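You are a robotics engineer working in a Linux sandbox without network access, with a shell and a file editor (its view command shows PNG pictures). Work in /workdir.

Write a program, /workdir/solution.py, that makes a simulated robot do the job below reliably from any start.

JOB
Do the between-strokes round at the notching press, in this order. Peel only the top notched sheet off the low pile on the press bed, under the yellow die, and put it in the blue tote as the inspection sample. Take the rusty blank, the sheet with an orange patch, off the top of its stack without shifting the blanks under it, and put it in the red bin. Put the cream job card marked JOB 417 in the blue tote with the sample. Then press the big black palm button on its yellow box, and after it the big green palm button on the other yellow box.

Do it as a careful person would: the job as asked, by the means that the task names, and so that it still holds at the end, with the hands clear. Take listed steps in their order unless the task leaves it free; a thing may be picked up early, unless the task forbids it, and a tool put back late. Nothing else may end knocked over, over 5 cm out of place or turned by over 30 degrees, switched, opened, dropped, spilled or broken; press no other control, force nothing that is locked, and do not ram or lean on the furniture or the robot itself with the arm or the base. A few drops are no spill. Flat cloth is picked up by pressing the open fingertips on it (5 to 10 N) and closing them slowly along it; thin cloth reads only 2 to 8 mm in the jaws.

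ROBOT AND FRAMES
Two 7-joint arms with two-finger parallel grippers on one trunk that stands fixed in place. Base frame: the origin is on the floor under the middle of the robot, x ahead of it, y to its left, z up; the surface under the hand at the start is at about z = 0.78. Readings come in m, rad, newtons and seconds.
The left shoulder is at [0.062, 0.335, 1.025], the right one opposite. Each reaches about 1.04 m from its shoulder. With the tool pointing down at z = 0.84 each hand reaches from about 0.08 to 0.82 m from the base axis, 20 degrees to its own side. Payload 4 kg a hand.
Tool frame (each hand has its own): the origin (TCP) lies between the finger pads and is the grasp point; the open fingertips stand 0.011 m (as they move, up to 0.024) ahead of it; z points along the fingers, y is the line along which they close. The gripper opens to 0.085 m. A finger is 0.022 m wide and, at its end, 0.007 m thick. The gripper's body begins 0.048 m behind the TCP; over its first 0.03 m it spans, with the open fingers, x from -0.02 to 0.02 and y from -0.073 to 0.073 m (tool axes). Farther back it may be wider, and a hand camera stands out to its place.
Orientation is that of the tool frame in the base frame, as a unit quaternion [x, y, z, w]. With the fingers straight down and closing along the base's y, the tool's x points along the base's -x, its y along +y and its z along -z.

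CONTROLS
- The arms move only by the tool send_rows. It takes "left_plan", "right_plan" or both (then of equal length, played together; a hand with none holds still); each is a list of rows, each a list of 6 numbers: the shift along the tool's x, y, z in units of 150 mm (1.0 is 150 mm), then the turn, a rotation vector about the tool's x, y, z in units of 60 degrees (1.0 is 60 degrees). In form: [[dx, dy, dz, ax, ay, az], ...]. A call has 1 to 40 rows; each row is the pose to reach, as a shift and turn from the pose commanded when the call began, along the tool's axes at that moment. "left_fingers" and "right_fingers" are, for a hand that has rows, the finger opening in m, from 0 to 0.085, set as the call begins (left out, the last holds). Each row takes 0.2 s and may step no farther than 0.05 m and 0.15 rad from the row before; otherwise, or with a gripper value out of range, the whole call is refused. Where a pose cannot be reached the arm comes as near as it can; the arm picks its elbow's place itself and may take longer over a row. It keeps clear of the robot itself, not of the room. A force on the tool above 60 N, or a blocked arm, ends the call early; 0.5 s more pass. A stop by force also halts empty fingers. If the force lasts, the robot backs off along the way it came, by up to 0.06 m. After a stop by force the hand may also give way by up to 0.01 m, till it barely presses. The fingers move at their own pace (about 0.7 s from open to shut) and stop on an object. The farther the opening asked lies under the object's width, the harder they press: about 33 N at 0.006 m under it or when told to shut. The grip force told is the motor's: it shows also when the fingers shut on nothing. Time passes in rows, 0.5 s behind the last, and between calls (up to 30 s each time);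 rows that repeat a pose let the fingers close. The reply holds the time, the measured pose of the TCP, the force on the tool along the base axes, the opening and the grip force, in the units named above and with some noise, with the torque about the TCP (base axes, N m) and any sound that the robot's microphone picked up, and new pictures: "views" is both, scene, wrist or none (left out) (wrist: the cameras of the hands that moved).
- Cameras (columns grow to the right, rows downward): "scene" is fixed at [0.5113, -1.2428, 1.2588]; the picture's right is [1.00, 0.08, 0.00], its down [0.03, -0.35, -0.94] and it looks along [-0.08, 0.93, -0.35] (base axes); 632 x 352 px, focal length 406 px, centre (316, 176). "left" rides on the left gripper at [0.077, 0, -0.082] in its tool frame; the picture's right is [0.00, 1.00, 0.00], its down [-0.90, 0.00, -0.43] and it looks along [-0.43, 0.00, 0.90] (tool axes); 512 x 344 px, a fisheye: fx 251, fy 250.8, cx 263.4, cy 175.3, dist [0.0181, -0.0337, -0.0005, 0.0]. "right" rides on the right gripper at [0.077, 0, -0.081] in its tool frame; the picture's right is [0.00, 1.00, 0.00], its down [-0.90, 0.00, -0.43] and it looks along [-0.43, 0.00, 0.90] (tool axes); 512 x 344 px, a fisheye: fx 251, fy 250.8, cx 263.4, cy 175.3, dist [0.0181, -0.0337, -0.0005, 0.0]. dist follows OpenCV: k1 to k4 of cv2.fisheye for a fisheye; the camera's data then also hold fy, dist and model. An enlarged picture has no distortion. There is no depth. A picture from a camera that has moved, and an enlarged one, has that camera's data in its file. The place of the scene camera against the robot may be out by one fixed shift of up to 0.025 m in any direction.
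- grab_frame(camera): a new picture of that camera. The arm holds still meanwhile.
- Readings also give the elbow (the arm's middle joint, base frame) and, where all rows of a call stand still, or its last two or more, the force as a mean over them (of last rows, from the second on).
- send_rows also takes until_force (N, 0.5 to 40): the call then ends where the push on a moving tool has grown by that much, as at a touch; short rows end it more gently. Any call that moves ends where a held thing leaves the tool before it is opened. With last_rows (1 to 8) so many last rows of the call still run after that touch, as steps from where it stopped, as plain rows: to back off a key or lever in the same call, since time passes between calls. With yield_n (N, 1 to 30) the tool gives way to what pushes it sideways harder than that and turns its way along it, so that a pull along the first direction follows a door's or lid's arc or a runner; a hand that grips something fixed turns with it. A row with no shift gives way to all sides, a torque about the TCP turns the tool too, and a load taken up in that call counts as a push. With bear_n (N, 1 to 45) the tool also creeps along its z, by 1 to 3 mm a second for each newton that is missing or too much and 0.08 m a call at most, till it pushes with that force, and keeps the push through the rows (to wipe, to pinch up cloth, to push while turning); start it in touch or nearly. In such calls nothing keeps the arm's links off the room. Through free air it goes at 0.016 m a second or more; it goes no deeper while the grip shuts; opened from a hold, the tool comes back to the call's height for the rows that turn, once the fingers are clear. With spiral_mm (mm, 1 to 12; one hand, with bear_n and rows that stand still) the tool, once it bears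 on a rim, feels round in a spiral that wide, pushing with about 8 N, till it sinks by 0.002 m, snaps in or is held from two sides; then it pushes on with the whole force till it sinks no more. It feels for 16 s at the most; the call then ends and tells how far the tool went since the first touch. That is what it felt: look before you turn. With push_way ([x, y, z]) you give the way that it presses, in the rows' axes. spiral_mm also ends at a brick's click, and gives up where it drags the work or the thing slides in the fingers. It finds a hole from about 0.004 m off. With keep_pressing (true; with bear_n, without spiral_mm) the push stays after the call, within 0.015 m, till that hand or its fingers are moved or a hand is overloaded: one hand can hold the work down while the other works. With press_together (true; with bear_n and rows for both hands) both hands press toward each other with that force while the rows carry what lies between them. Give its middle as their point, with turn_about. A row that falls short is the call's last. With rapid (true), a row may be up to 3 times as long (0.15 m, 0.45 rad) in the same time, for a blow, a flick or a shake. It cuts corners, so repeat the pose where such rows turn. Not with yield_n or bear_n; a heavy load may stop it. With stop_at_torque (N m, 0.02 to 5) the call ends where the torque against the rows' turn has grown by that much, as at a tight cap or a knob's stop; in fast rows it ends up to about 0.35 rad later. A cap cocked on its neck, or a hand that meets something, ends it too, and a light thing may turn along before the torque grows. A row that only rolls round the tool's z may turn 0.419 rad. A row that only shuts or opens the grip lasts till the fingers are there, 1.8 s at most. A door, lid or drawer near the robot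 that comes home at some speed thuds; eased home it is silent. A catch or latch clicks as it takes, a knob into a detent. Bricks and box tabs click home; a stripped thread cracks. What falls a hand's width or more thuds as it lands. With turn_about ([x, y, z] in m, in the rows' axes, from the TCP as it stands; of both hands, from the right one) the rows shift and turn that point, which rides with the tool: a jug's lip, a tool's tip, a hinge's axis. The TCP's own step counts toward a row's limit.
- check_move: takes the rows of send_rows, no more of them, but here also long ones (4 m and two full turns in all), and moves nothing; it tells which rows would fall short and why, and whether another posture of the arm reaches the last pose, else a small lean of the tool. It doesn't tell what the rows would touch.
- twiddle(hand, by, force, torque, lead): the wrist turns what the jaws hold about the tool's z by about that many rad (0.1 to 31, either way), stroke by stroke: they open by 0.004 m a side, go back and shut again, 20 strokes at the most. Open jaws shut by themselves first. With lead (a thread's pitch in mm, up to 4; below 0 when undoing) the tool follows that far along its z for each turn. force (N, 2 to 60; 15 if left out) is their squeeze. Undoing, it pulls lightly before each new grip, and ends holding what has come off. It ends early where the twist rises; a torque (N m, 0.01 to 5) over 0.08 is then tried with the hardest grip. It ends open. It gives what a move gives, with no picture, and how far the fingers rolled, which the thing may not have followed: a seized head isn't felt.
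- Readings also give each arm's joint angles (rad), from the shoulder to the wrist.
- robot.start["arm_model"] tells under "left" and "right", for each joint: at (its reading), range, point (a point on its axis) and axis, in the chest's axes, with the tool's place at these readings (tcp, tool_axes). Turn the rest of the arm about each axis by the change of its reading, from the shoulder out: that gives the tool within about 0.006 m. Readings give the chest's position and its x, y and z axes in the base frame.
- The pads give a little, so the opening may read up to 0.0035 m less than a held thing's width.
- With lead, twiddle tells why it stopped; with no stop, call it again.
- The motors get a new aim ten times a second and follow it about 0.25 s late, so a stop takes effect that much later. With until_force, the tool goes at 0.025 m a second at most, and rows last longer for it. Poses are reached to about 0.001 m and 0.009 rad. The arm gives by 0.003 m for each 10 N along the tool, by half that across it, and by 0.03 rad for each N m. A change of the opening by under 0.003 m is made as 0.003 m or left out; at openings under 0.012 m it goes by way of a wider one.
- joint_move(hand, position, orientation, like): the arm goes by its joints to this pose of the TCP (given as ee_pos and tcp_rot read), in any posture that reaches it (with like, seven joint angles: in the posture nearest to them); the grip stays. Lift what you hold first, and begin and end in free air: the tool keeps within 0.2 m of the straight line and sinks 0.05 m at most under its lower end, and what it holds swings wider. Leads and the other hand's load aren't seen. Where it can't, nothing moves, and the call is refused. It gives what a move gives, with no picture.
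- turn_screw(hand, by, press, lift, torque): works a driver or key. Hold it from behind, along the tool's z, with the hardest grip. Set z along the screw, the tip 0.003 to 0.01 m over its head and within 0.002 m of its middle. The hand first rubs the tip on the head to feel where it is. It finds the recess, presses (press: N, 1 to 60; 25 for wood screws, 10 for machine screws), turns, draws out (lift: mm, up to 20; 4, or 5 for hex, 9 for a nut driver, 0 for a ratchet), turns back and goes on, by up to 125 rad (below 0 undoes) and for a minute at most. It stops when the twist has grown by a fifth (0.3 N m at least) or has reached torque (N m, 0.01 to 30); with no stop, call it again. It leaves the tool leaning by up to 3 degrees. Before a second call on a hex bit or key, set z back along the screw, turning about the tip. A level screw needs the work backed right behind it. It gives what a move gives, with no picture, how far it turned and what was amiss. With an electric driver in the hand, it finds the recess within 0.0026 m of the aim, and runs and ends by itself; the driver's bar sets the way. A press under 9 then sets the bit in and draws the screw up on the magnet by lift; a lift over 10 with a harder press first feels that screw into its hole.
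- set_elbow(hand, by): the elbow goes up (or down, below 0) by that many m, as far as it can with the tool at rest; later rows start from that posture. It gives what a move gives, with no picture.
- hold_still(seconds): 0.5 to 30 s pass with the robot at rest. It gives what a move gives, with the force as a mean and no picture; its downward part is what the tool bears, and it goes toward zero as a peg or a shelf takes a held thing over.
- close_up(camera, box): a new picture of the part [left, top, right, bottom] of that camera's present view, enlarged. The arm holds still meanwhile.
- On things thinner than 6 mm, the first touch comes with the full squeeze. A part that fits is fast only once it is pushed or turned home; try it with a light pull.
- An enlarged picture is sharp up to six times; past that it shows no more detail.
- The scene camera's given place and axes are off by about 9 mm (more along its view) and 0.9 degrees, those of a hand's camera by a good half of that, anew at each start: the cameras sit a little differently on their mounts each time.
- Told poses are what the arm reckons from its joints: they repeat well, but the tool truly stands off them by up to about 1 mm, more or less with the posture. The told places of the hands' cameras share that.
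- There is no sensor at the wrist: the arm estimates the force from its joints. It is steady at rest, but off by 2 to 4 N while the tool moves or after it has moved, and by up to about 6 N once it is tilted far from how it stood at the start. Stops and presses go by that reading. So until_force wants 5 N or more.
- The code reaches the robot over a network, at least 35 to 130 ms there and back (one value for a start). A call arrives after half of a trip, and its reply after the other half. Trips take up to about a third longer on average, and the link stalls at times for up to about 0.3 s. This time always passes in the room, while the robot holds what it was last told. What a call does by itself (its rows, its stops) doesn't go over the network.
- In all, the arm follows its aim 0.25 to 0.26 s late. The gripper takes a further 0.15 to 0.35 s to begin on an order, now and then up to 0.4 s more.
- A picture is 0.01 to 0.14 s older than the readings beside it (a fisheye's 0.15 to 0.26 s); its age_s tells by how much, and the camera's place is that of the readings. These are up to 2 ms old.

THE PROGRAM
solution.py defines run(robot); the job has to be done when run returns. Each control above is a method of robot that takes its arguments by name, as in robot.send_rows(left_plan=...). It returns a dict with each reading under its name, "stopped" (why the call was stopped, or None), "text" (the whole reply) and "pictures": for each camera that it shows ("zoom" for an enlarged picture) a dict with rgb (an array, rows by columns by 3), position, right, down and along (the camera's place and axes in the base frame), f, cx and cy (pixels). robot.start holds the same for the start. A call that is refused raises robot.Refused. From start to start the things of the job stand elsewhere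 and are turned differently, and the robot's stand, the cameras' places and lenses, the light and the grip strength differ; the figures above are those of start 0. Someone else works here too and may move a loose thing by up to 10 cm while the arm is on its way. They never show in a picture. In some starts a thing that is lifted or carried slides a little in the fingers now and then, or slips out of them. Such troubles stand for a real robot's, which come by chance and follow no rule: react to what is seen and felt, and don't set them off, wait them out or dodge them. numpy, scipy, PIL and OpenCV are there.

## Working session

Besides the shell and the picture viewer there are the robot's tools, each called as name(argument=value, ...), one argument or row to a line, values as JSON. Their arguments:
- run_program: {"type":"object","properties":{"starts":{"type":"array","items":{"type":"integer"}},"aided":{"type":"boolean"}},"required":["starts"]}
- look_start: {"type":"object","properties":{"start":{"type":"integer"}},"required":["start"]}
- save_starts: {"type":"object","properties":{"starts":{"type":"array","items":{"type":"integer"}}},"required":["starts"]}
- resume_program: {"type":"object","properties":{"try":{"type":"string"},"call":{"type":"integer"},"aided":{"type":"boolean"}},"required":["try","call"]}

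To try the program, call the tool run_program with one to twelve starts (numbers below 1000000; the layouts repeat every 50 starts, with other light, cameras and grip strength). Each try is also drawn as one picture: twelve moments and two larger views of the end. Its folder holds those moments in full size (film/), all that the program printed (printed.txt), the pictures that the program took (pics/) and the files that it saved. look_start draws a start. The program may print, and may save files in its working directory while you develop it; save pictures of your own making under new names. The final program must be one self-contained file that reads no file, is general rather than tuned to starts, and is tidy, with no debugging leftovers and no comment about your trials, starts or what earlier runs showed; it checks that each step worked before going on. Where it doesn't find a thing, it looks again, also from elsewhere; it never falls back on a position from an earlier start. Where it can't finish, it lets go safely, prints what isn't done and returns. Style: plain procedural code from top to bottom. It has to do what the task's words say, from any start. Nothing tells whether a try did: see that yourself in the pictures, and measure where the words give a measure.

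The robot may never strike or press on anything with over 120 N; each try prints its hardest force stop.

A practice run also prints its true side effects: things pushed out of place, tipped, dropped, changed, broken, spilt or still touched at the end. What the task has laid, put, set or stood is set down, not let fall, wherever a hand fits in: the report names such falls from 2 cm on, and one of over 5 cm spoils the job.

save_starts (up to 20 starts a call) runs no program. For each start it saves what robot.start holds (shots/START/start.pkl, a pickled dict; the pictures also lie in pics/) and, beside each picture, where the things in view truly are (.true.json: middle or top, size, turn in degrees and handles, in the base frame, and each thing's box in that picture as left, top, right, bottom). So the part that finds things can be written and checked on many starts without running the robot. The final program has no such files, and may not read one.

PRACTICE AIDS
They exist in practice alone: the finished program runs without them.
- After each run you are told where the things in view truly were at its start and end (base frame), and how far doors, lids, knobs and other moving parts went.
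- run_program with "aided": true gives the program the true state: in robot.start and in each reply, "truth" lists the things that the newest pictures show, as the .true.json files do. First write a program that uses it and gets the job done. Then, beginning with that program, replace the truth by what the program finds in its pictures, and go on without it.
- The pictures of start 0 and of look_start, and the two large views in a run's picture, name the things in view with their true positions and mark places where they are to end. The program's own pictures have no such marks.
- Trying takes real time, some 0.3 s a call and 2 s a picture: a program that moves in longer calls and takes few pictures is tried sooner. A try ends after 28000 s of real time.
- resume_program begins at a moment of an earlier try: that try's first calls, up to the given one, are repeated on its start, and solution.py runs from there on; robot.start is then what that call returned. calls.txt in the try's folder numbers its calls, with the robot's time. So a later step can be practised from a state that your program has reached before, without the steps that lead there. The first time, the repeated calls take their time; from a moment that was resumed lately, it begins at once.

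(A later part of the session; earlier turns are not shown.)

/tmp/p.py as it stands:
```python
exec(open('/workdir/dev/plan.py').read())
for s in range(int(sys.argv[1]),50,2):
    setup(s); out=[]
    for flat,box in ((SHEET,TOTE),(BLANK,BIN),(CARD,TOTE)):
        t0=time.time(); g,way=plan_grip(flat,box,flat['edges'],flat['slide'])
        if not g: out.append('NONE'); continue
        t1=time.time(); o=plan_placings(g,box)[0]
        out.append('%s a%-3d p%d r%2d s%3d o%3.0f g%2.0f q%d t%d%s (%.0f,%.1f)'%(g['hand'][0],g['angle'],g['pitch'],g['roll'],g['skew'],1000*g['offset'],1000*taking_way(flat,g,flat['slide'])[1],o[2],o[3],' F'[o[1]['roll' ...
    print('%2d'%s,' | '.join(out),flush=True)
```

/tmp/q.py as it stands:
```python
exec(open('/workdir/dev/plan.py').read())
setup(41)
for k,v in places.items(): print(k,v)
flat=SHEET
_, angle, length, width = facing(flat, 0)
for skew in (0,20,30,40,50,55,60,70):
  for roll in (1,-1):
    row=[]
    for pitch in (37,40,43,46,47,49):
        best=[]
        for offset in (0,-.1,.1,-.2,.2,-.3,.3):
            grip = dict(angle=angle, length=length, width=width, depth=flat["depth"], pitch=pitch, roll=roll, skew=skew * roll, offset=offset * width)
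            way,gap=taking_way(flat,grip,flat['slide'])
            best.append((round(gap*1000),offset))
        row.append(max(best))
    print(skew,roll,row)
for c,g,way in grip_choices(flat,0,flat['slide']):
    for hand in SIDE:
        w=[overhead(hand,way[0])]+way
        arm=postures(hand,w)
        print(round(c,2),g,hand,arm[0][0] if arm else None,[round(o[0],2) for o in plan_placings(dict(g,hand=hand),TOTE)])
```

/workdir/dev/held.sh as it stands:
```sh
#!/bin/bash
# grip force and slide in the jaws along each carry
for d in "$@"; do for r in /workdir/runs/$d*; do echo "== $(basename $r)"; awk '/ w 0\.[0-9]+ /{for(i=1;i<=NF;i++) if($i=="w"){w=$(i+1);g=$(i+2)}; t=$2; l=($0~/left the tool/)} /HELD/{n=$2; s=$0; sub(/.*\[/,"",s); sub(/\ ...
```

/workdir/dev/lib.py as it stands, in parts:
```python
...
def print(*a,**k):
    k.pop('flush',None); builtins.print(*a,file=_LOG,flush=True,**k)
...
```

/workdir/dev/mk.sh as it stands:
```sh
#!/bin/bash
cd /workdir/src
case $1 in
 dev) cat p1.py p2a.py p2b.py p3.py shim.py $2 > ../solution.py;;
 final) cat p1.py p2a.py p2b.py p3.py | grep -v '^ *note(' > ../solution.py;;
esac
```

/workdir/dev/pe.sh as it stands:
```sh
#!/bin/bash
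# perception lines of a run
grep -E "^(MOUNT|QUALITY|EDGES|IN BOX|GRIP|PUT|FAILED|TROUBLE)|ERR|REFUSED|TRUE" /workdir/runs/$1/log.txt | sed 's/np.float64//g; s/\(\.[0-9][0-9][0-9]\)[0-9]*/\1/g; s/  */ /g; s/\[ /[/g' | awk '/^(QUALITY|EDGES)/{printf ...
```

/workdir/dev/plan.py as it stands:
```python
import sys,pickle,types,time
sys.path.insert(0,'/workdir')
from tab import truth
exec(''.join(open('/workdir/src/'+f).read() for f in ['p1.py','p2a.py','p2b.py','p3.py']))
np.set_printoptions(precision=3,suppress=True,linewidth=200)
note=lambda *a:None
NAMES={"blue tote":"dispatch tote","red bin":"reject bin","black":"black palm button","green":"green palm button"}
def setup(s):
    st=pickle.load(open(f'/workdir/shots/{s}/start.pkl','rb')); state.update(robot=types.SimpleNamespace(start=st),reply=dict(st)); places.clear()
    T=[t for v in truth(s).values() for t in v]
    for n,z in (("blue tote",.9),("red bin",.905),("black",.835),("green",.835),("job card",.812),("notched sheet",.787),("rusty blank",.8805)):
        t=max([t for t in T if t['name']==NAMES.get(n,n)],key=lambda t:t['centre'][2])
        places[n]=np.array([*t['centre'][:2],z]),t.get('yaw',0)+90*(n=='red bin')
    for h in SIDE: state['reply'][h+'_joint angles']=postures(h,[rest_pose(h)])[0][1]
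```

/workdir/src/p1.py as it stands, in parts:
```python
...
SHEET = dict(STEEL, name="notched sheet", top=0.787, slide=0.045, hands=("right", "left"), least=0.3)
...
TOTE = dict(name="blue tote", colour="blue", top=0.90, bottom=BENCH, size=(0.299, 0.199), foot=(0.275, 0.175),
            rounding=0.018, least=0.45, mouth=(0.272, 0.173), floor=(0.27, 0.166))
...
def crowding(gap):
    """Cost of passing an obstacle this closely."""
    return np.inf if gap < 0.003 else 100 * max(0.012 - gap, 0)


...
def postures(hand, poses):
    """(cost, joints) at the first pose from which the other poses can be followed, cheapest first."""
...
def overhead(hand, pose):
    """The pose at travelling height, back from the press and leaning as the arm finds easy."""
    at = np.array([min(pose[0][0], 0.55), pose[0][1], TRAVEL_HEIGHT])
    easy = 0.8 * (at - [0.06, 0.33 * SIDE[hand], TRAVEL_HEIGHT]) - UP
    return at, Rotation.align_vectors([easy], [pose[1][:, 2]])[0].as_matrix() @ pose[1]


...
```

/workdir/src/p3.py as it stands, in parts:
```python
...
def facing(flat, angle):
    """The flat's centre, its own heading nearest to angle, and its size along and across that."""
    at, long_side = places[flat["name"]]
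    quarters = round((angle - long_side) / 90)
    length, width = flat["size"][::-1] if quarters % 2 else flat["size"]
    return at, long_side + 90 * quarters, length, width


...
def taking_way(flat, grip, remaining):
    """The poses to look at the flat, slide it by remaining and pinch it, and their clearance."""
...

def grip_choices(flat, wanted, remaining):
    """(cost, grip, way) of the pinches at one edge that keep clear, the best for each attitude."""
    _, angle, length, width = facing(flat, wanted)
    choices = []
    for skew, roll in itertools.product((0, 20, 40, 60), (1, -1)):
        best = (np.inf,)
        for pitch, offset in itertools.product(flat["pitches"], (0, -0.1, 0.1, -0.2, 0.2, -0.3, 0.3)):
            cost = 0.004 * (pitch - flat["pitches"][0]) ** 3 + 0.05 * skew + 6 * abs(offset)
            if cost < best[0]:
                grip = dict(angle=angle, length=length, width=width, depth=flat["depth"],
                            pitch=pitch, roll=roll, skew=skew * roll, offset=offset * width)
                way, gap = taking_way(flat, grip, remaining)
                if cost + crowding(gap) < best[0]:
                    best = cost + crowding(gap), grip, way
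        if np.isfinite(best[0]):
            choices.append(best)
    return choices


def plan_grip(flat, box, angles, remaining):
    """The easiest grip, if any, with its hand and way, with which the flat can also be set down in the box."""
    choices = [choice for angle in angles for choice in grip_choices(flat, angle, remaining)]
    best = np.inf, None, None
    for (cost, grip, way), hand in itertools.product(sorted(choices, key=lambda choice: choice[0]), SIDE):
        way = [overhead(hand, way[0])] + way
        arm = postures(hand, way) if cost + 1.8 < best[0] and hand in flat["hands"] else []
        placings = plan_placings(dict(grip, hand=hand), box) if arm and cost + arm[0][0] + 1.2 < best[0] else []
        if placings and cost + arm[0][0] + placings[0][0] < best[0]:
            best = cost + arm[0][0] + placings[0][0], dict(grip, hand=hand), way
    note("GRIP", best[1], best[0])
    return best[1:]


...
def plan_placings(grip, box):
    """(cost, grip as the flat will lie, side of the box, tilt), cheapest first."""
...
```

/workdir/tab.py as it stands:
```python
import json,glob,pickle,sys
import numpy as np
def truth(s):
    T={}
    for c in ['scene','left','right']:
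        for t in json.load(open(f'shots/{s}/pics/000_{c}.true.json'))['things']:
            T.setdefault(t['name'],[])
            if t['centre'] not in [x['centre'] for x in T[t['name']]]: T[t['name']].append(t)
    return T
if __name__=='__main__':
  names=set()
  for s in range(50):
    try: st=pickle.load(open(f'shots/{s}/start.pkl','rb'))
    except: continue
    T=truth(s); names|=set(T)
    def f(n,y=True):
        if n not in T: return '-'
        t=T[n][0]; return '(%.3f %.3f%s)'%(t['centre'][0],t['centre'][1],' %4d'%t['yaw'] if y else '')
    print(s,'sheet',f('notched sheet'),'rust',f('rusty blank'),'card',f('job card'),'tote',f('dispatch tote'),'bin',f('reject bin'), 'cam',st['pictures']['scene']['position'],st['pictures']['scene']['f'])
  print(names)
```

```bash
cd /workdir; python - <<'E'
p=open('src/p3.py').read()
old=p[p.index('def grip_choices'):p.index('def plan_grip')]
new='''def grip_choices(flat, wanted, remaining):
    """(cost, grip, way) of the pinches at one edge that keep clear; off its middle only where that is cheaper."""
    _, angle, length, width = facing(flat, wanted)
    choices = []
    for skew, roll in itertools.product((0, 20, 40, 60), (1, -1)):
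        cheapest = np.inf
        for offset, pitch in itertools.product((0, -0.1, 0.1, -0.2, 0.2, -0.3, 0.3), flat["pitches"]):
            cost = 0.004 * (pitch - flat["pitches"][0]) ** 3 + 0.05 * skew + 6 * abs(offset)
            if cost < cheapest:
                grip = dict(angle=angle, length=length, width=width, depth=flat["depth"],
                            pitch=pitch, roll=roll, skew=skew * roll, offset=offset * width)
                way, gap = taking_way(flat, grip, remaining)
                if cost + crowding(gap) < cheapest:
                    cheapest = cost + crowding(gap)
                    choices.append((cheapest, grip, way))
    return choices


'''
p=p.replace(old,new)
open('src/p3.py','w').write(p)
E
python /tmp/q.py | tail -12; (python /tmp/p.py 0 > /tmp/o0 & python /tmp/p.py 1 > /tmp/o1; wait; sort -n /tmp/o0 /tmp/o1)
```

```text
55 1 [(-9, -0.3), (-4, -0.3), (3, -0.3), (7, -0.2), (7, -0.2), (7, -0.1)]
55 -1 [(-32, 0), (-28, 0.1), (-23, 0), (-16, 0.2), (-15, 0.2), (-11, 0.3)]
60 1 [(0, -0.3), (4, -0.3), (7, -0.3), (7, -0.1), (7, -0.1), (7, 0)]
60 -1 [(-34, -0.2), (-29, -0.2), (-25, 0.3), (-18, 0.3), (-16, 0.3), (-12, 0.3)]
70 1 [(5, -0.3), (7, -0.2), (7, -0.1), (7, 0), (7, 0), (7, 0.1)]
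70 -1 [(-34, -0.1), (-28, -0.1), (-22, 0), (-16, 0), (-13, 0), (-9, 0)]
6.79 {'angle': 13.0, 'length': 0.12, 'width': 0.185, 'depth': 0.033, 'pitch': 46, 'roll': 1, 'skew': 60, 'offset': 0.0} left None [np.float64(3.87), np.float64(4.15), np.float64(4.6), np.float64(4.69)]
6.79 {'angle': 13.0, 'length': 0.12, 'width': 0.185, 'depth': 0.033, 'pitch': 46, 'roll': 1, 'skew': 60, 'offset': 0.0} right 1.7657650429741056 [np.float64(3.33), np.float64(3.87)]
5.87 {'angle': 13.0, 'length': 0.12, 'width': 0.185, 'depth': 0.033, 'pitch': 43, 'roll': 1, 'skew': 60, 'offset': -0.037} left None []
5.87 {'angle': 13.0, 'length': 0.12, 'width': 0.185, 'depth': 0.033, 'pitch': 43, 'roll': 1, 'skew': 60, 'offset': -0.037} right 1.8368468628117591 []
5.69 {'angle': 13.0, 'length': 0.12, 'width': 0.185, 'depth': 0.033, 'pitch': 40, 'roll': 1, 'skew': 60, 'offset': -0.0555} left None []
5.69 {'angle': 13.0, 'length': 0.12, 'width': 0.185, 'depth': 0.033, 'pitch': 40, 'roll': 1, 'skew': 60, 'offset': -0.0555} right 1.8708545919766122 []
 0 r a13  p37 r 1 s  0 o  0 g 7 q3 t70  (2,0.7) | l a0   p37 r 1 s  0 o-37 g15 q1 t70  (2,0.8) | r a90  p46 r-1 s  0 o  0 g 8 q0 t46  (5,1.6)
 1 r a13  p37 r 1 s  0 o  0 g 7 q3 t62  (2,0.7) | l a0   p37 r-1 s  0 o-37 g15 q3 t70  (2,0.7) | r a90  p46 r-1 s  0 o  0 g 8 q0 t46  (9,1.5)
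 2 r a13  p37 r 1 s  0 o  0 g 7 q3 t70  (4,0.8) | l a0   p37 r-1 s  0 o-37 g15 q3 t78  (2,0.8) | r a180 p46 r-1 s  0 o  0 g 8 q0 t66  (5,1.6)
 3 r a13  p37 r-1 s  0 o  0 g 7 q1 t70  (4,0.7) | l a0   p37 r-1 s  0 o-37 g15 q1 t78  (2,0.7) | r a180 p46 r-1 s  0 o  0 g 8 q2 t66  (8,1.5)
 4 r a13  p37 r 1 s  0 o  0 g 7 q1 t62  (2,0.8) | l a0   p37 r-1 s  0 o-37 g15 q1 t70  (2,0.8) | r a180 p46 r-1 s  0 o  0 g 8 q2 t66  (7,1.8)
 5 r a13  p37 r-1 s  0 o  0 g 7 q1 t62  (2,0.9) | l a0   p40 r-1 s  0 o-37 g 9 q3 t70  (3,0.8) | r a90  p50 r-1 s  0 o  0 g 6 q1 t58  (9,1.4)
 6 r a13  p37 r-1 s  0 o  0 g 7 q3 t70  (2,0.7) | l a0   p37 r 1 s  0 o-37 g15 q1 t70  (3,0.8) | r a90  p46 r-1 s  0 o  0 g 8 q0 t46  (9,1.5)
 7 r a13  p37 r-1 s  0 o  0 g 7 q1 t62  (4,0.8) | l a0   p37 r 1 s  0 o-37 g15 q1 t78  (2,0.6) | r a180 p46 r-1 s  0 o  0 g 8 q0 t66  (10,1.8)
 8 r a13  p37 r-1 s  0 o  0 g 7 q3 t70  (2,0.5) | l a0   p37 r-1 s  0 o-37 g15 q1 t70  (2,0.8) | r a180 p46 r-1 s  0 o 13 g 6 q0 t62  (7,1.7)
 9 r a13  p37 r-1 s  0 o  0 g 7 q3 t70  (3,0.9) | l a0   p37 r-1 s  0 o-37 g15 q1 t70  (3,0.9) | r a180 p46 r-1 s  0 o  0 g 8 q0 t66  (9,1.9)
10 r a13  p37 r-1 s  0 o  0 g 7 q3 t62  (2,0.8) | l a0   p37 r-1 s  0 o-37 g15 q3 t78  (2,0.7) | r a270 p46 r 1 s  0 o  0 g 8 q2 t46  (7,1.5)
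11 r a13  p37 r 1 s  0 o  0 g 7 q3 t62  (2,0.9) | l a0   p37 r-1 s  0 o-37 g15 q3 t70  (3,0.9) | r a180 p46 r 1 s  0 o  0 g 8 q3 t62  (5,1.7)
12 r a13  p37 r-1 s  0 o  0 g 7 q1 t62  (2,0.7) | l a0   p37 r-1 s  0 o-37 g15 q1 t70  (2,0.8) | r a180 p46 r-1 s  0 o  0 g 8 q1 t62  (7,1.6)
13 r a13  p37 r 1 s  0 o  0 g 7 q1 t62  (3,0.6) | l a0   p37 r-1 s  0 o-37 g15 q1 t70  (2,0.8) | r a90  p46 r-1 s  0 o  0 g 8 q3 t58  (8,1.7)
14 r a13  p37 r-1 s  0 o  0 g 7 q3 t70  (3,0.9) | l a0   p37 r-1 s  0 o-37 g15 q1 t70  (3,0.8) | r a180 p46 r-1 s  0 o  0 g 8 q0 t66  (8,1.6)
15 r a13  p37 r-1 s  0 o  0 g 7 q1 t62  (2,0.7) | l a0   p37 r 1 s  0 o-37 g15 q3 t78  (3,0.8) | r a270 p46 r 1 s  0 o  0 g 8 q3 t58  (9,1.7)
16 r a13  p37 r-1 s  0 o  0 g 7 q3 t62  (4,0.8) | l a0   p37 r-1 s  0 o-37 g15 q3 t78  (3,0.8) | r a180 p46 r-1 s  0 o  0 g 8 q2 t78  (10,1.8)
17 r a13  p37 r 1 s  0 o  0 g 7 q1 t70  (4,0.8) | l a0   p40 r 1 s  0 o-37 g11 q3 t78  (5,0.8) | r a180 p46 r-1 s  0 o  0 g 8 q2 t66  (7,1.5)
18 r a13  p37 r-1 s  0 o  0 g 7 q1 t62  (2,0.8) | l a0   p37 r-1 s  0 o-37 g15 q1 t70  (3,0.7) | r a180 p46 r-1 s  0 o  0 g 7 q1 t62  (6,1.7)
19 r a13  p37 r 1 s  0 o  0 g 7 q3 t62  (2,0.8) | l a0   p37 r-1 s  0 o-37 g15 q3 t70  (3,0.6) | r a180 p46 r-1 s  0 o  0 g 8 q0 t78  (6,1.9)
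20 r a13  p37 r-1 s  0 o  0 g 7 q1 t70  (3,0.8) | l a0   p37 r 1 s  0 o-37 g15 q3 t78  (3,0.8) | r a90  p46 r-1 s  0 o  0 g 8 q2 t46  (5,1.1)
21 r a13  p37 r-1 s  0 o  0 g 7 q1 t70  (3,0.9) | l a0   p37 r 1 s  0 o-37 g15 q3 t78  (3,0.8) | r a90  p46 r-1 s  0 o  0 g 8 q2 t46  (6,1.4)
22 r a13  p37 r-1 s  0 o  0 g 7 q1 t62  (2,0.6) | l a0   p37 r-1 s  0 o-37 g15 q3 t70  (2,0.5) | r a270 p46 r 1 s  0 o  0 g 8 q0 t46  (6,1.8)
23 r a13  p37 r 1 s  0 o  0 g 7 q3 t70  (2,0.6) | l a0   p37 r-1 s  0 o-37 g15 q3 t78  (2,0.6) | r a180 p46 r-1 s  0 o  0 g 8 q0 t66  (12,1.5)
24 r a13  p37 r-1 s  0 o  0 g 7 q1 t70  (4,0.8) | l a0   p37 r 1 s  0 o-37 g15 q3 t78  (2,0.6) | r a90  p46 r-1 s  0 o  0 g 8 q2 t46  (12,1.9)
25 r a13  p37 r-1 s  0 o  0 g 7 q3 t62  (2,0.8) | l a0   p37 r-1 s  0 o-37 g15 q3 t70  (3,0.7) | r a180 p46 r-1 s  0 o  0 g 8 q3 t62  (11,1.7)
26 r a13  p37 r-1 s  0 o  0 g 7 q1 t62  (4,0.7) | l a0   p37 r-1 s  0 o-37 g15 q3 t78  (2,0.7) | r a180 p46 r-1 s  0 o  0 g 8 q0 t66  (9,1.1)
27 r a13  p37 r 1 s  0 o  0 g 7 q1 t70  (4,0.5) | l a0   p37 r-1 s  0 o-37 g15 q1 t70  (2,0.8) | r a180 p46 r-1 s-20 o  0 g 9 q3 t62  (11,1.2)
28 r a13  p37 r 1 s  0 o  0 g 7 q3 t70  (3,1.1) | l a0   p37 r-1 s  0 o-37 g15 q1 t70  (3,1.1) | r a90  p50 r-1 s-20 o  0 g 6 q0 t50  (7,1.8)
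29 r a13  p40 r 1 s  0 o  0 g 6 q1 t62  (2,0.6) | l a0   p37 r-1 s  0 o-37 g15 q3 t70  (2,0.6) | r a180 p46 r-1 s  0 o  0 g 8 q3 t62  (9,1.5)
30 r a13  p37 r 1 s  0 o  0 g 7 q3 t70  (5,0.7) | l a0   p37 r-1 s  0 o-37 g15 q3 t70  (3,0.9) | r a180 p46 r-1 s  0 o  0 g 8 q0 t66  (9,1.2)
31 r a13  p37 r-1 s  0 o  0 g 7 q3 t70  (2,0.6) | l a0   p37 r-1 s  0 o-37 g15 q3 t70  (2,0.7) | r a180 p46 r-1 s  0 o  0 g 8 q3 t62  (11,1.1)
32 r a13  p37 r-1 s  0 o  0 g 7 q3 t62  (2,0.6) | l a0   p37 r 1 s  0 o-37 g15 q3 t78  (2,0.6) | r a270 p46 r 1 s  0 o  0 g 8 q1 t58  (8,1.2)
33 r a13  p37 r-1 s  0 o  0 g 7 q3 t62  (3,0.8) | l a0   p37 r-1 s  0 o-37 g15 q3 t78  (4,0.9) | r a0   p50 r 1 s  0 o  0 g 8 q0 t66  (11,1.6)
34 r a13  p37 r 1 s  0 o  0 g 7 q1 t62  (3,0.9) | l a0   p37 r 1 s  0 o-37 g15 q3 t70  (2,0.5) | r a270 p46 r 1 s  0 o  0 g 8 q1 t58  (6,1.1)
35 r a13  p37 r-1 s  0 o  0 g 7 q3 t70  (3,0.8) | l a0   p37 r 1 s  0 o-37 g15 q3 t70  (2,0.8) | r a90  p46 r-1 s  0 o  0 g 8 q0 t46  (8,1.6)
36 r a13  p37 r 1 s  0 o  0 g 7 q1 t62  (4,0.5) | l a0   p37 r-1 s  0 o-37 g15 q3 t78  (2,0.5) | r a180 p46 r-1 s  0 o  0 g 8 q0 t66  (9,1.3)
37 r a13  p37 r 1 s  0 o  0 g 7 q1 t70  (2,0.8) | l a0   p37 r-1 s  0 o-37 g15 q1 t70  (3,0.8) | r a180 p46 r-1 s  0 o  0 g 8 q2 t66  (15,1.6)
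38 r a13  p37 r 1 s  0 o  0 g 7 q3 t70  (4,0.7) | l a0   p37 r 1 s  0 o-37 g15 q3 t70  (4,0.6) | r a90  p50 r-1 s  0 o  0 g 8 q0 t46  (11,1.0)
39 r a13  p37 r 1 s  0 o  0 g 7 q3 t70  (3,0.8) | l a0   p37 r-1 s  0 o-37 g15 q1 t70  (2,0.8) | r a0   p46 r 1 s  0 o  0 g 8 q2 t66  (9,1.6)
40 r a13  p37 r 1 s  0 o  0 g 7 q1 t62  (3,0.5) | l a0   p40 r-1 s  0 o-37 g10 q1 t70  (2,0.5) | r a180 p46 r-1 s  0 o  0 g 8 q0 t66  (7,1.1)
41 r a13  p46 r 1 s 60 o  0 g 3 q1 t62  (2,0.4) | l a0   p37 r-1 s  0 o-37 g15 q3 t70  (2,0.5) | r a0   p50 r 1 s  0 o  0 g 5 q2 t66  (9,1.6)
42 r a13  p37 r-1 s  0 o-37 g 7 q3 t62  (2,0.5) | l a0   p37 r-1 s  0 o-37 g15 q1 t70  (1,0.4) | r a90  p46 r-1 s  0 o  0 g 8 q2 t58  (4,1.6)
43 r a13  p37 r-1 s  0 o  0 g 7 q1 t62  (2,0.8) | l a0   p37 r-1 s  0 o-37 g15 q3 t78  (3,0.9) | r a90  p46 r-1 s  0 o  0 g 8 q1 t58  (11,1.6)
44 r a13  p37 r-1 s  0 o  0 g 7 q1 t62  (4,0.8) | l a0   p37 r-1 s  0 o-37 g15 q1 t78  (2,0.8) | r a180 p46 r-1 s  0 o  0 g 8 q0 t78  (10,1.7)
45 r a13  p37 r-1 s  0 o  0 g 7 q1 t62  (2,0.8) | l a0   p37 r-1 s  0 o-37 g15 q3 t70  (2,0.8) | r a270 p50 r 1 s  0 o  0 g 8 q0 t46  (9,1.6)
46 r a13  p37 r-1 s  0 o  0 g 7 q1 t62  (2,0.8) | l a0   p37 r-1 s  0 o-37 g15 q3 t70  (3,0.8) | r a180 p46 r-1 s  0 o  0 g 8 q1 t62  (5,1.7)
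47 r a13  p37 r 1 s  0 o  0 g 7 q1 t62  (2,0.8) | l a0   p37 r-1 s  0 o-37 g15 q1 t78  (2,0.8) | r a180 p46 r-1 s  0 o  0 g 8 q3 t62  (12,1.6)
48 r a13  p37 r 1 s  0 o  0 g 7 q3 t62  (2,0.8) | l a0   p37 r-1 s  0 o-37 g15 q3 t78  (3,0.9) | r a90  p46 r-1 s  0 o  0 g 8 q0 t46  (6,1.7)
49 r a13  p43 r 1 s  0 o  0 g 7 q3 t70  (4,0.8) | l a0   p37 r-1 s  0 o-37 g15 q1 t70  (2,0.8) | r a180 p46 r-1 s  0 o  0 g 8 q0 t66  (10,1.5)
```

```bash
cd /workdir; cat > /tmp/q.py <<'E'
exec(open('/workdir/dev/plan.py').read())
setup(41)
flat=SHEET
_, angle, length, width = facing(flat, 0)
for skew in (50,55,60,65,70,75):
    for pitch in (40,43,46):
        row=[]
        for offset in (0.1,0,-.1,-.15,-.2,-.3):
            grip = dict(angle=angle, length=length, width=width, depth=flat["depth"], pitch=pitch, roll=1, skew=skew, offset=offset * width,hand='right')
            way,gap=taking_way(flat,grip,flat['slide'])
            s='%3d'%round(gap*1000)
            if gap>0.002:
                arm=postures('right',[overhead('right',way[0])]+way)
                o=plan_placings(grip,TOTE)
                s+=' a%.1f p%s'%(arm[0][0] if arm else -1, '%.1f'%o[0][0] if o else '---')
            row.append('%-15s'%s)
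        print(skew,pitch,'|'.join(row))
E
python /tmp/q.py
```

```text
50 40 -30            |-21            |-16            |-14            |-12            | -8            
50 43 -24            |-19            | -9            | -7            | -5            | -1            
50 46 -18            |-14            | -1            |  2            |  4 a1.3 p---  |  7 a1.4 p---  
55 40 -24            |-16            |-12            |-10            | -8            | -4            
55 43 -26            | -9            | -5            | -3            | -1            |  3 a1.6 p---  
55 46 -20            | -8            |  3 a1.5 p2.9  |  5 a1.6 p3.6  |  7 a1.6 p---  |  7 a1.6 p---  
60 40 -15            |-11            | -7            | -5            | -2            |  4 a1.9 p---  
60 43 -15            | -4            |  0            |  2            |  4 a1.8 p---  |  7 a1.9 p---  
60 46 -12            |  3 a1.8 p3.3  |  7 a1.8 p4.1  |  7 a1.8 p5.1  |  7 a1.9 p---  |  7 a2.0 p---  
65 40  -9            | -5            | -1            |  1            |  4 a2.2 p---  |  7 a2.3 p---  
65 43  -3            |  1            |  6 a2.1 p---  |  7 a2.1 p---  |  7 a2.2 p---  |  7 a2.3 p---  
65 46   1            |  7 a2.1 p5.3  |  7 a2.2 p---  |  7 a2.2 p---  |  7 a2.3 p---  |  7 a2.4 p---  
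70 40  -2            |  2            |  6 a2.5 p---  |  7 a2.6 p---  |  7 a2.6 p---  |  7 a2.8 p---  
70 43   2            |  5 a2.4 p---  |  7 a2.6 p---  |  7 a2.6 p---  |  7 a2.7 p---  |  7 a2.8 p---  
70 46   5 a2.4 p---  |  7 a2.5 p---  |  7 a2.6 p---  |  7 a2.7 p---  |  7 a2.7 p---  |  7 a2.9 p---  
75 40   4 a2.9 p---  |  5 a3.0 p---  |  5 a3.3 p---  |  5 a3.5 p---  |  6 a-1.0 p--- |  7 a-1.0 p--- 
75 43   5 a2.9 p---  |  7 a3.1 p---  |  7 a3.4 p---  |  7 a3.9 p---  |  7 a-1.0 p--- |  7 a-1.0 p--- 
75 46   6 a3.0 p---  |  7 a3.2 p---  |  7 a3.7 p---  |  7 a-1.0 p--- |  7 a-1.0 p--- |  7 a-1.0 p--- 
```

```bash
cd /workdir; dev/mk.sh dev; python -c "import ast;ast.parse(open('solution.py').read())"
```

```text
(no output)
```

run_program(
  starts=[188,191,205,209,211,212],
  aided=true,
)

```text
start 188: the program ran to its end; ended at 447 s after 208 calls; force stops 0; side effects: none; picture: runs/043_start188/film.png
truly, at the start (base frame, m): notched sheet middle [0.819, -0.103, 0.787], turned -77.0 degrees; dispatch tote middle [0.367, -0.309, 0.84], turned 71.0 degrees; rusty blank middle [0.702, 0.334, 0.88], turned -90.0 degrees; reject bin middle [0.285, 0.346, 0.842], turned 178.0 degrees; job card middle [0.3, 0.076, 0.811], turned -90.0 degrees; black palm button middle [0.535, 0.08, 0.849], slid to -0.0 (shut 0.0, open 0.006); green palm button middle [0.535, -0.3, 0.849], slid to -0.0 (shut 0.0, open 0.006); counter reset button middle [0.515, 0.255, 0.852], slid to -0.0 (shut 0.0, open 0.005); sanding block middle [0.3, 0.076, 0.795], turned -90.0 degrees; mode selector middle [0.53, 0.35, 0.854], turned to 0.0 degrees (shut 0.0, open 60.0)
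truly, at the end (base frame, m): notched sheet middle [0.392, -0.305, 0.784], turned -109.0 degrees; dispatch tote middle [0.372, -0.297, 0.84], turned 71.0 degrees; rusty blank middle [0.283, 0.344, 0.784], turned 88.0 degrees; reject bin middle [0.284, 0.346, 0.843], turned 178.0 degrees; job card middle [0.395, -0.23, 0.786], turned -109.0 degrees; black palm button middle [0.535, 0.08, 0.849], slid to -0.0 (shut 0.0, open 0.006); green palm button middle [0.535, -0.3, 0.849], slid to -0.0 (shut 0.0, open 0.006); big spanner middle [0.255, 0.774, 0.785], turned -88.0 degrees; marker pen middle [0.35, 0.75, 0.789], turned -82.0 degrees; shank nut middle [0.939, -0.149, 1.039], turned to 0.0 degrees (shut 0.0, open 360.0); emergency stop knob middle [0.535, 0.53, 0.869], slid to 0.0 (shut 0.0, open 0.008)
truly, parts that move: black palm button slides from 0 (shut) to 6 (open) mm: -0 at the start, -0 to 6 on the way, -0 at the end; green palm button slides from 0 (shut) to 6 (open) mm: -0 at the start, -0 to 6 on the way, -0 at the end; counter reset button slides from 0 (shut) to 5 (open) mm: -0 at the start, -0 to -0 on the way, -0 at the end; mode selector turns from 0 (shut) to 60 (open) degrees: 0 at the start, 0 to 0 on the way, 0 at the end; stop button slides from 0 (shut) to 5 (open) mm: -0 at the start, -0 to -0 on the way, -0 at the end; start button slides from 0 (shut) to 5 (open) mm: -0 at the start, -0 to -0 on the way, -0 at the end; emergency stop knob slides from 0 (shut) to 8 (open) mm: 0 at the start, 0 to 0 on the way, 0 at the end; mains isolator turns from 0 (shut) to 90 (open) degrees: 90 at the start, 90 to 90 on the way, 90 at the end
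The round is done.

start 191: the program ran to its end; ended at 293 s after 145 calls; force stops 0; side effects: rusty blank was let fall 4 cm into its place; picture: runs/043_start191/film.png
truly, at the start (base frame, m): notched sheet middle [0.819, -0.103, 0.787], turned -77.0 degrees; dispatch tote middle [0.461, -0.138, 0.84], turned 180.0 degrees; rusty blank middle [0.702, 0.334, 0.88], turned -90.0 degrees; reject bin middle [0.353, 0.472, 0.842], turned 90.0 degrees; job card middle [0.3, 0.054, 0.811], turned -90.0 degrees; black palm button middle [0.535, 0.08, 0.849], slid to -0.0 (shut 0.0, open 0.006); green palm button middle [0.535, -0.3, 0.849], slid to -0.0 (shut 0.0, open 0.006); counter reset button middle [0.515, 0.255, 0.852], slid to -0.0 (shut 0.0, open 0.005); mode selector middle [0.53, 0.35, 0.854], turned to 0.0 degrees (shut 0.0, open 60.0); stop button middle [0.52, 0.415, 0.852], slid to -0.0 (shut 0.0, open 0.005); start button middle [0.52, 0.465, 0.852], slid to -0.0 (shut 0.0, open 0.005); mains isolator middle [0.43, -0.78, 0.863], turned to 90.0 degrees (shut 0.0, open 90.0); sanding block middle [0.3, 0.054, 0.795], turned -90.0 degrees; emergency stop knob middle [0.535, 0.53, 0.869], slid to 0.0 (shut 0.0, open 0.008); steel blank middle [0.702, 0.334, 0.879], turned -91.0 degrees; steel blank middle [0.702, 0.334, 0.879], turned -91.0 degrees
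truly, at the end (base frame, m): dispatch tote middle [0.461, -0.138, 0.84], turned 180.0 degrees; rusty blank middle [0.692, 0.334, 0.88], turned -89.0 degrees; reject bin middle [0.353, 0.472, 0.842], turned 90.0 degrees; job card middle [0.3, 0.054, 0.811], turned -90.0 degrees; black palm button middle [0.535, 0.08, 0.849], slid to -0.0 (shut 0.0, open 0.006); green palm button middle [0.535, -0.3, 0.849], slid to -0.0 (shut 0.0, open 0.006); emergency stop knob middle [0.535, 0.53, 0.869], slid to 0.0 (shut 0.0, open 0.008); start button middle [0.52, 0.465, 0.852], slid to -0.0 (shut 0.0, open 0.005); stop button middle [0.52, 0.415, 0.852], slid to -0.0 (shut 0.0, open 0.005); mode selector middle [0.53, 0.35, 0.854], turned to 0.0 degrees (shut 0.0, open 60.0); mains isolator middle [0.43, -0.78, 0.863], turned to 90.0 degrees (shut 0.0, open 90.0); counter reset button middle [0.515, 0.255, 0.852], slid to -0.0 (shut 0.0, open 0.005); marker pen middle [0.35, 0.75, 0.789], turned -82.0 degrees; steel blank middle [0.701, 0.334, 0.879], turned -91.0 degrees
truly, parts that move: black palm button slides from 0 (shut) to 6 (open) mm: -0 at the start, -0 to -0 on the way, -0 at the end; green palm button slides from 0 (shut) to 6 (open) mm: -0 at the start, -0 to -0 on the way, -0 at the end; counter reset button slides from 0 (shut) to 5 (open) mm: -0 at the start, -0 to -0 on the way, -0 at the end; mode selector turns from 0 (shut) to 60 (open) degrees: 0 at the start, 0 to 0 on the way, 0 at the end; stop button slides from 0 (shut) to 5 (open) mm: -0 at the start, -0 to -0 on the way, -0 at the end; start button slides from 0 (shut) to 5 (open) mm: -0 at the start, -0 to -0 on the way, -0 at the end; mains isolator turns from 0 (shut) to 90 (open) degrees: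 90 at the start, 90 to 90 on the way, 90 at the end; emergency stop knob slides from 0 (shut) to 8 (open) mm: 0 at the start, 0 to 0 on the way, 0 at the end
Stopped: the rusty blank is not in the red bin. Not done: the rusty blank into the red bin; the job card into the blue tote; pressing the black palm button; pressing the green palm button.

start 205: the program ran to its end; ended at 358 s after 170 calls; force stops 0; side effects: none; picture: runs/043_start205/film.png
truly, at the start (base frame, m): notched sheet middle [0.819, -0.203, 0.787], turned -77.0 degrees; dispatch tote middle [0.364, -0.522, 0.84], turned -51.0 degrees; rusty blank middle [0.702, 0.234, 0.88], turned -90.0 degrees; reject bin middle [0.401, 0.1, 0.843], turned 0.0 degrees; job card middle [0.362, -0.14, 0.811], turned -90.0 degrees; black palm button middle [0.535, -0.02, 0.849], slid to -0.0 (shut 0.0, open 0.006); green palm button middle [0.535, -0.4, 0.849], slid to -0.0 (shut 0.0, open 0.006); counter reset button middle [0.515, 0.155, 0.852], slid to -0.0 (shut 0.0, open 0.005); mode selector middle [0.53, 0.25, 0.854], turned to 0.0 degrees (shut 0.0, open 60.0); steel blank middle [0.702, 0.234, 0.879], turned -91.0 degrees; steel blank middle [0.702, 0.234, 0.879], turned -91.0 degrees; steel blank middle [0.702, 0.234, 0.878], turned -91.0 degrees; steel blank middle [0.701, 0.235, 0.875], turned -92.0 degrees; steel blank middle [0.702, 0.235, 0.876], turned -91.0 degrees; steel blank middle [0.702, 0.235, 0.875], turned -91.0 degrees; strapped blank bundle middle [0.703, 0.236, 0.859], turned -92.0 degrees
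truly, at the end (base frame, m): notched sheet middle [0.382, -0.507, 0.784], turned -50.0 degrees; dispatch tote middle [0.364, -0.522, 0.84], turned -51.0 degrees; rusty blank middle [0.403, 0.1, 0.784], turned -91.0 degrees; reject bin middle [0.401, 0.1, 0.843], turned 0.0 degrees; job card middle [0.367, -0.513, 0.786], turned -143.0 degrees; black palm button middle [0.535, -0.02, 0.849], slid to -0.0 (shut 0.0, open 0.006); green palm button middle [0.535, -0.4, 0.849], slid to -0.0 (shut 0.0, open 0.006); big spanner middle [0.255, 0.674, 0.785], turned -88.0 degrees; marker pen middle [0.35, 0.65, 0.789], turned -82.0 degrees; shank nut middle [0.939, -0.249, 1.039], turned to 0.0 degrees (shut 0.0, open 360.0)
truly, parts that move: black palm button slides from 0 (shut) to 6 (open) mm: -0 at the start, -0 to 6 on the way, -0 at the end; green palm button slides from 0 (shut) to 6 (open) mm: -0 at the start, -0 to 6 on the way, -0 at the end; counter reset button slides from 0 (shut) to 5 (open) mm: -0 at the start, -0 to -0 on the way, -0 at the end; mode selector turns from 0 (shut) to 60 (open) degrees: 0 at the start, 0 to 0 on the way, 0 at the end; stop button slides from 0 (shut) to 5 (open) mm: -0 at the start, -0 to -0 on the way, -0 at the end; start button slides from 0 (shut) to 5 (open) mm: -0 at the start, -0 to -0 on the way, -0 at the end; emergency stop knob slides from 0 (shut) to 8 (open) mm: 0 at the start, 0 to 0 on the way, 0 at the end; shank nut turns from 0 (shut) to 360 (open) degrees: 0 at the start, 0 to 0 on the way, 0 at the end
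The round is done.

start 209: the program ran to its end; ended at 364 s after 169 calls; force stops 0; side effects: none; picture: runs/043_start209/film.png
truly, at the start (base frame, m): notched sheet middle [0.819, -0.203, 0.787], turned -77.0 degrees; dispatch tote middle [0.33, -0.559, 0.84], turned 73.0 degrees; rusty blank middle [0.702, 0.234, 0.88], turned -90.0 degrees; reject bin middle [0.303, 0.095, 0.843], turned -150.0 degrees; job card middle [0.3, -0.213, 0.811], turned -90.0 degrees; black palm button middle [0.535, -0.02, 0.849], slid to -0.0 (shut 0.0, open 0.006); green palm button middle [0.535, -0.4, 0.849], slid to -0.0 (shut 0.0, open 0.006); counter reset button middle [0.515, 0.155, 0.852], slid to -0.0 (shut 0.0, open 0.005); mode selector middle [0.53, 0.25, 0.854], turned to 0.0 degrees (shut 0.0, open 60.0); sanding block middle [0.3, -0.213, 0.795], turned -90.0 degrees; steel blank middle [0.702, 0.234, 0.879], turned -91.0 degrees; steel blank middle [0.702, 0.234, 0.879], turned -91.0 degrees
truly, at the end (base frame, m): notched sheet middle [0.349, -0.563, 0.784], turned -106.0 degrees; dispatch tote middle [0.33, -0.559, 0.84], turned 73.0 degrees; rusty blank middle [0.303, 0.097, 0.784], turned -60.0 degrees; reject bin middle [0.303, 0.095, 0.843], turned -150.0 degrees; job card middle [0.342, -0.511, 0.786], turned 160.0 degrees; black palm button middle [0.535, -0.02, 0.849], slid to -0.0 (shut 0.0, open 0.006); green palm button middle [0.535, -0.4, 0.849], slid to -0.0 (shut 0.0, open 0.006); big spanner middle [0.255, 0.674, 0.785], turned -88.0 degrees; marker pen middle [0.35, 0.65, 0.789], turned -82.0 degrees; shank nut middle [0.939, -0.249, 1.039], turned to 0.0 degrees (shut 0.0, open 360.0); sanding block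 middle [0.309, -0.213, 0.795], turned -91.0 degrees
truly, parts that move: black palm button slides from 0 (shut) to 6 (open) mm: -0 at the start, -0 to 6 on the way, -0 at the end; green palm button slides from 0 (shut) to 6 (open) mm: -0 at the start, -0 to 6 on the way, -0 at the end; counter reset button slides from 0 (shut) to 5 (open) mm: -0 at the start, -0 to -0 on the way, -0 at the end; mode selector turns from 0 (shut) to 60 (open) degrees: 0 at the start, 0 to 0 on the way, 0 at the end; stop button slides from 0 (shut) to 5 (open) mm: -0 at the start, -0 to -0 on the way, -0 at the end; start button slides from 0 (shut) to 5 (open) mm: -0 at the start, -0 to -0 on the way, -0 at the end; emergency stop knob slides from 0 (shut) to 8 (open) mm: 0 at the start, 0 to 0 on the way, 0 at the end; shank nut turns from 0 (shut) to 360 (open) degrees: 0 at the start, 0 to 0 on the way, 0 at the end
The round is done.

start 211: the program ran to its end; ended at 516 s after 248 calls; force stops 0; side effects: blank tipped; blank tipped; blank tipped; blank on the floor; blank on the floor; blank stained on the floor; picture: runs/043_start211/film.png
truly, at the start (base frame, m): notched sheet middle [0.819, -0.203, 0.787], turned -77.0 degrees; dispatch tote middle [0.362, -0.599, 0.84], turned -3.0 degrees; rusty blank middle [0.702, 0.234, 0.88], turned -90.0 degrees; reject bin middle [0.288, -0.057, 0.842], turned 15.0 degrees; job card middle [0.3, -0.309, 0.811], turned -90.0 degrees; black palm button middle [0.535, -0.02, 0.849], slid to -0.0 (shut 0.0, open 0.006); green palm button middle [0.535, -0.4, 0.849], slid to -0.0 (shut 0.0, open 0.006); counter reset button middle [0.515, 0.155, 0.852], slid to -0.0 (shut 0.0, open 0.005); sanding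 block middle [0.3, -0.309, 0.795], turned -90.0 degrees; mode selector middle [0.53, 0.25, 0.854], turned to 0.0 degrees (shut 0.0, open 60.0); steel blank middle [0.702, 0.234, 0.879], turned -91.0 degrees; steel blank middle [0.702, 0.234, 0.879], turned -91.0 degrees; steel blank middle [0.702, 0.234, 0.878], turned -91.0 degrees; steel blank middle [0.701, 0.235, 0.875], turned -92.0 degrees; steel blank middle [0.702, 0.235, 0.876], turned -91.0 degrees; stop button middle [0.52, 0.315, 0.852], slid to -0.0 (shut 0.0, open 0.005)
truly, at the end (base frame, m): notched sheet middle [0.363, -0.617, 0.784], turned 177.0 degrees; dispatch tote middle [0.362, -0.599, 0.84], turned -3.0 degrees; reject bin middle [0.288, -0.057, 0.843], turned 15.0 degrees; job card middle [0.36, -0.644, 0.786], turned -3.0 degrees; black palm button middle [0.535, -0.02, 0.849], slid to -0.0 (shut 0.0, open 0.006); green palm button middle [0.535, -0.4, 0.849], slid to -0.0 (shut 0.0, open 0.006); big spanner middle [0.255, 0.674, 0.785], turned -88.0 degrees; marker pen middle [0.35, 0.65, 0.789], turned -82.0 degrees; sanding block middle [0.308, -0.309, 0.795], turned -92.0 degrees; shank nut middle [0.939, -0.249, 1.039], turned to 0.0 degrees (shut 0.0, open 360.0)
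truly, parts that move: black palm button slides from 0 (shut) to 6 (open) mm: -0 at the start, -0 to 6 on the way, -0 at the end; green palm button slides from 0 (shut) to 6 (open) mm: -0 at the start, -0 to 6 on the way, -0 at the end; counter reset button slides from 0 (shut) to 5 (open) mm: -0 at the start, -0 to -0 on the way, -0 at the end; mode selector turns from 0 (shut) to 60 (open) degrees: 0 at the start, 0 to 0 on the way, 0 at the end; stop button slides from 0 (shut) to 5 (open) mm: -0 at the start, -0 to -0 on the way, -0 at the end; start button slides from 0 (shut) to 5 (open) mm: -0 at the start, -0 to -0 on the way, -0 at the end; emergency stop knob slides from 0 (shut) to 8 (open) mm: 0 at the start, 0 to 0 on the way, 0 at the end; shank nut turns from 0 (shut) to 360 (open) degrees: 0 at the start, 0 to 0 on the way, 0 at the end
The round is done.

start 212: the program ran to its end; ended at 368 s after 168 calls; force stops 0; side effects: none; picture: runs/043_start212/film.png
truly, at the start (base frame, m): notched sheet middle [0.819, -0.153, 0.787], turned -77.0 degrees; dispatch tote middle [0.389, -0.549, 0.84], turned -83.0 degrees; rusty blank middle [0.702, 0.284, 0.88], turned -90.0 degrees; reject bin middle [0.352, 0.023, 0.842], turned 141.0 degrees; job card middle [0.3, -0.195, 0.811], turned -90.0 degrees; black palm button middle [0.535, 0.03, 0.849], slid to -0.0 (shut 0.0, open 0.006); green palm button middle [0.535, -0.35, 0.849], slid to -0.0 (shut 0.0, open 0.006); counter reset button middle [0.515, 0.205, 0.852], slid to -0.0 (shut 0.0, open 0.005); mode selector middle [0.53, 0.3, 0.854], turned to 0.0 degrees (shut 0.0, open 60.0); sanding block middle [0.3, -0.195, 0.795], turned -90.0 degrees
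truly, at the end (base frame, m): notched sheet middle [0.405, -0.547, 0.784], turned -84.0 degrees; dispatch tote middle [0.389, -0.549, 0.84], turned -83.0 degrees; rusty blank middle [0.426, 0.169, 0.819], turned -41.0 degrees; reject bin middle [0.353, 0.02, 0.843], turned 139.0 degrees; job card middle [0.434, -0.542, 0.786], turned 97.0 degrees; black palm button middle [0.535, 0.03, 0.849], slid to -0.0 (shut 0.0, open 0.006); green palm button middle [0.535, -0.35, 0.849], slid to -0.0 (shut 0.0, open 0.006); big spanner middle [0.255, 0.724, 0.785], turned -88.0 degrees; marker pen middle [0.35, 0.7, 0.789], turned -82.0 degrees; sanding block middle [0.313, -0.195, 0.795], turned -93.0 degrees; shank nut middle [0.939, -0.199, 1.039], turned to 0.0 degrees (shut 0.0, open 360.0)
truly, parts that move: black palm button slides from 0 (shut) to 6 (open) mm: -0 at the start, -0 to 6 on the way, -0 at the end; green palm button slides from 0 (shut) to 6 (open) mm: -0 at the start, -0 to 6 on the way, -0 at the end; counter reset button slides from 0 (shut) to 5 (open) mm: -0 at the start, -0 to -0 on the way, -0 at the end; mode selector turns from 0 (shut) to 60 (open) degrees: 0 at the start, 0 to 0 on the way, 0 at the end; stop button slides from 0 (shut) to 5 (open) mm: -0 at the start, -0 to -0 on the way, -0 at the end; start button slides from 0 (shut) to 5 (open) mm: -0 at the start, -0 to -0 on the way, -0 at the end; emergency stop knob slides from 0 (shut) to 8 (open) mm: 0 at the start, 0 to 0 on the way, 0 at the end; mains isolator turns from 0 (shut) to 90 (open) degrees: 90 at the start, 90 to 90 on the way, 90 at the end
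The round is done.
```

```bash
cd /workdir; dev/held.sh 043; grep -n "GRIP" runs/043_start211/log.txt | cut -c1-60; dev/pe.sh 043_start211 | sed -n 14,80p
```

```text
== 043_start188
notched: 0s[23.4N 0,52] 12s[23.4N -2,55] 30s[23.2N -2,58]
rusty: 0s[23.7N 37,48] 14s[23.9N 34,54] 18s[23.7N 32,58] 22s[23.5N 38,51]
job: 0s[25.5N 1,68 LEFT] 4s[24.2N 0,77] 12s[24.2N 0,81]
notched: 0s[24.2N 23,44]
job: 0s[23.7N 0,81]
== 043_start191
notched: 0s[34.8N -28,51]
rusty: 0s[34.5N -37,48]
== 043_start205
notched: 0s[20.0N 0,52]
rusty: 0s[19.6N -37,43]
job: 0s[21.2N -1,65]
== 043_start209
notched: 0s[23.7N -2,53] 17s[23.4N -2,56]
rusty: 0s[23.2N -37,47]
job: 0s[25.4N 1,40]
== 043_start211
notched: 0s[37.1N 1,50]
rusty: 0s[41.8N -38,50]
job: 0s[37.0N 516,-181] 4s[37.5N 501,253] 8s[37.4N 211,343] 12s[37.2N 209,80] 16s[36.9N 209,55] 98s[38.2N -1,41]
== 043_start212
notched: 0s[28.0N -1,50]
rusty: 0s[28.4N -38,47] 4s[28.3N -36,51]
job: 0s[29.6N 2,40] 9s[30.2N -1,47]
51:GRIP {'angle': 13, 'length': 0.12, 'width': 0.185, 'depth
105:GRIP {'angle': 0, 'length': 0.12, 'width': 0.185, 'depth
222:GRIP {'angle': np.float64(180.17150593593442), 'length':
 TRUE notched sheet [0.776, -0.213, 0.787] -77.0 tilt 0
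EDGES [6.375 -0.123 3.894 1.516 ] ERR [-0.8 -1.4] 0.0
PUT 1 62 True [1.75, 1.95, 2.72, 2.92, 3.49, 3.6, 3.8, 4.43]
 TRUE notched sheet [0.363, -0.632, 1.12] 177.0 tilt 80
Q blue tote 0.699 ERR [0. -0.7] 0.2
 TRUE notched sheet [0.363, -0.617, 0.784] 177.0 tilt 0
IN BOX 0.976
GRIP {angle: 0, length: 0.12, width: 0.185, depth: 0.033, pitch: 37, roll: -1, skew: 0, offset: -0.037, hand: left} 4.036
EDGES [1.618 5.907 5.571 4.662] ERR [2.6 -0.5] 0.0
 TRUE rusty blank [0.67, 0.234, 0.88] -90.0 tilt 0
EDGES [6.614 0.710 5.664 5.227 ] ERR [-0. -0.4] 0.0
 TRUE rusty blank [0.696, 0.234, 0.88] -86.0 tilt 0
EDGES [5.163 0.587 2.661 4.673] ERR [-11.3 0.4] -6.0
 ERR [8.6 -0.5] -6.0
EDGES [-0.381 5.686 4.089 3.383] ERR [15.8 -0.1] -4.0
 TRUE rusty blank [0.661, 0.233, 0.88] -85.0 tilt 0
EDGES [6.398 0.746 4.388 4.680] ERR [-0.7 -0.5] 0.0
 TRUE rusty blank [0.667, 0.234, 0.88] -85.0 tilt 0
EDGES [6.570 0.637 3.437 5.351] ERR [-0.3 -1.2] 0.0
 TRUE rusty blank [1.705, 0.186, 0.0] -97.0 tilt 180
EDGES [5.170 0.888 5.986 5.982] ERR [-1020.1 51. ] 6.0
 ERR [-1000.4 47.5] 6.0
EDGES [2.811 3.165 6.347 6.400] ERR [-1002. 50.7] 6.0
EDGES [6.499 0.449 6.403 6.589] ERR [-1027.1 50.8] 6.0
EDGES [6.382 0.477 6.157 6.605] ERR [-1035.7 51.3] 6.0
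PUT 3 70 True [2.49, 2.69, 2.96, 3.16, 4.15, 4.24, 4.35, 4.78]
Q red bin 0.697 ERR [0.3 -1.3] -0.4
IN BOX 1.069
GRIP {angle: (180.171), length: 0.076, width: 0.127, depth: 0.021, pitch: 46, roll: 1, skew: 0, offset: 0.0, hand: right} 7.103
Q blue tote 0.453 ERR [2.6 -2.6] 0.3
EDGES [6.694 6.679 6.640 6.854] ERR [0.5 -0.5] 0.2
 TRUE job card [0.319, -0.309, 0.811] -89.0 tilt 0
EDGES [6.770 3.570 6.485 6.795] ERR [1. -0.4] -0.8
EDGES [6.904 4.199 5.921 7.019] ERR [1. -0.4] 0.2
 ERR [-16.5 -0.5] 0.2
EDGES [6.879 3.560 6.596 6.683] ERR [1. -0.3] 0.2
PUT 1 62 True [1.99, 2.48, 2.62, 2.64, 2.65, 2.86, 2.99, 3.16, 3.29, 3.31, 3.74, 3.76, 3.84, 4.1, 4.4, 4.45]
 TRUE job card [0.362, -0.636, 1.13] -3.0 tilt 80
Q blue tote 0.691 ERR [0.5 -1. ] 0.1
 TRUE job card [0.36, -0.644, 0.786] -3.0 tilt 0
IN BOX 1.276
Q black 0.786 ERR [0.3 -1.6] 0.0
 TRUE notched sheet [0.816, -0.2, 0.786] -79.0 tilt 0
 TRUE sanding block [0.308, -0.309, 0.795] -92.0 tilt 0
Q green 0.738 ERR [0.8 -1.2] 0.0
```

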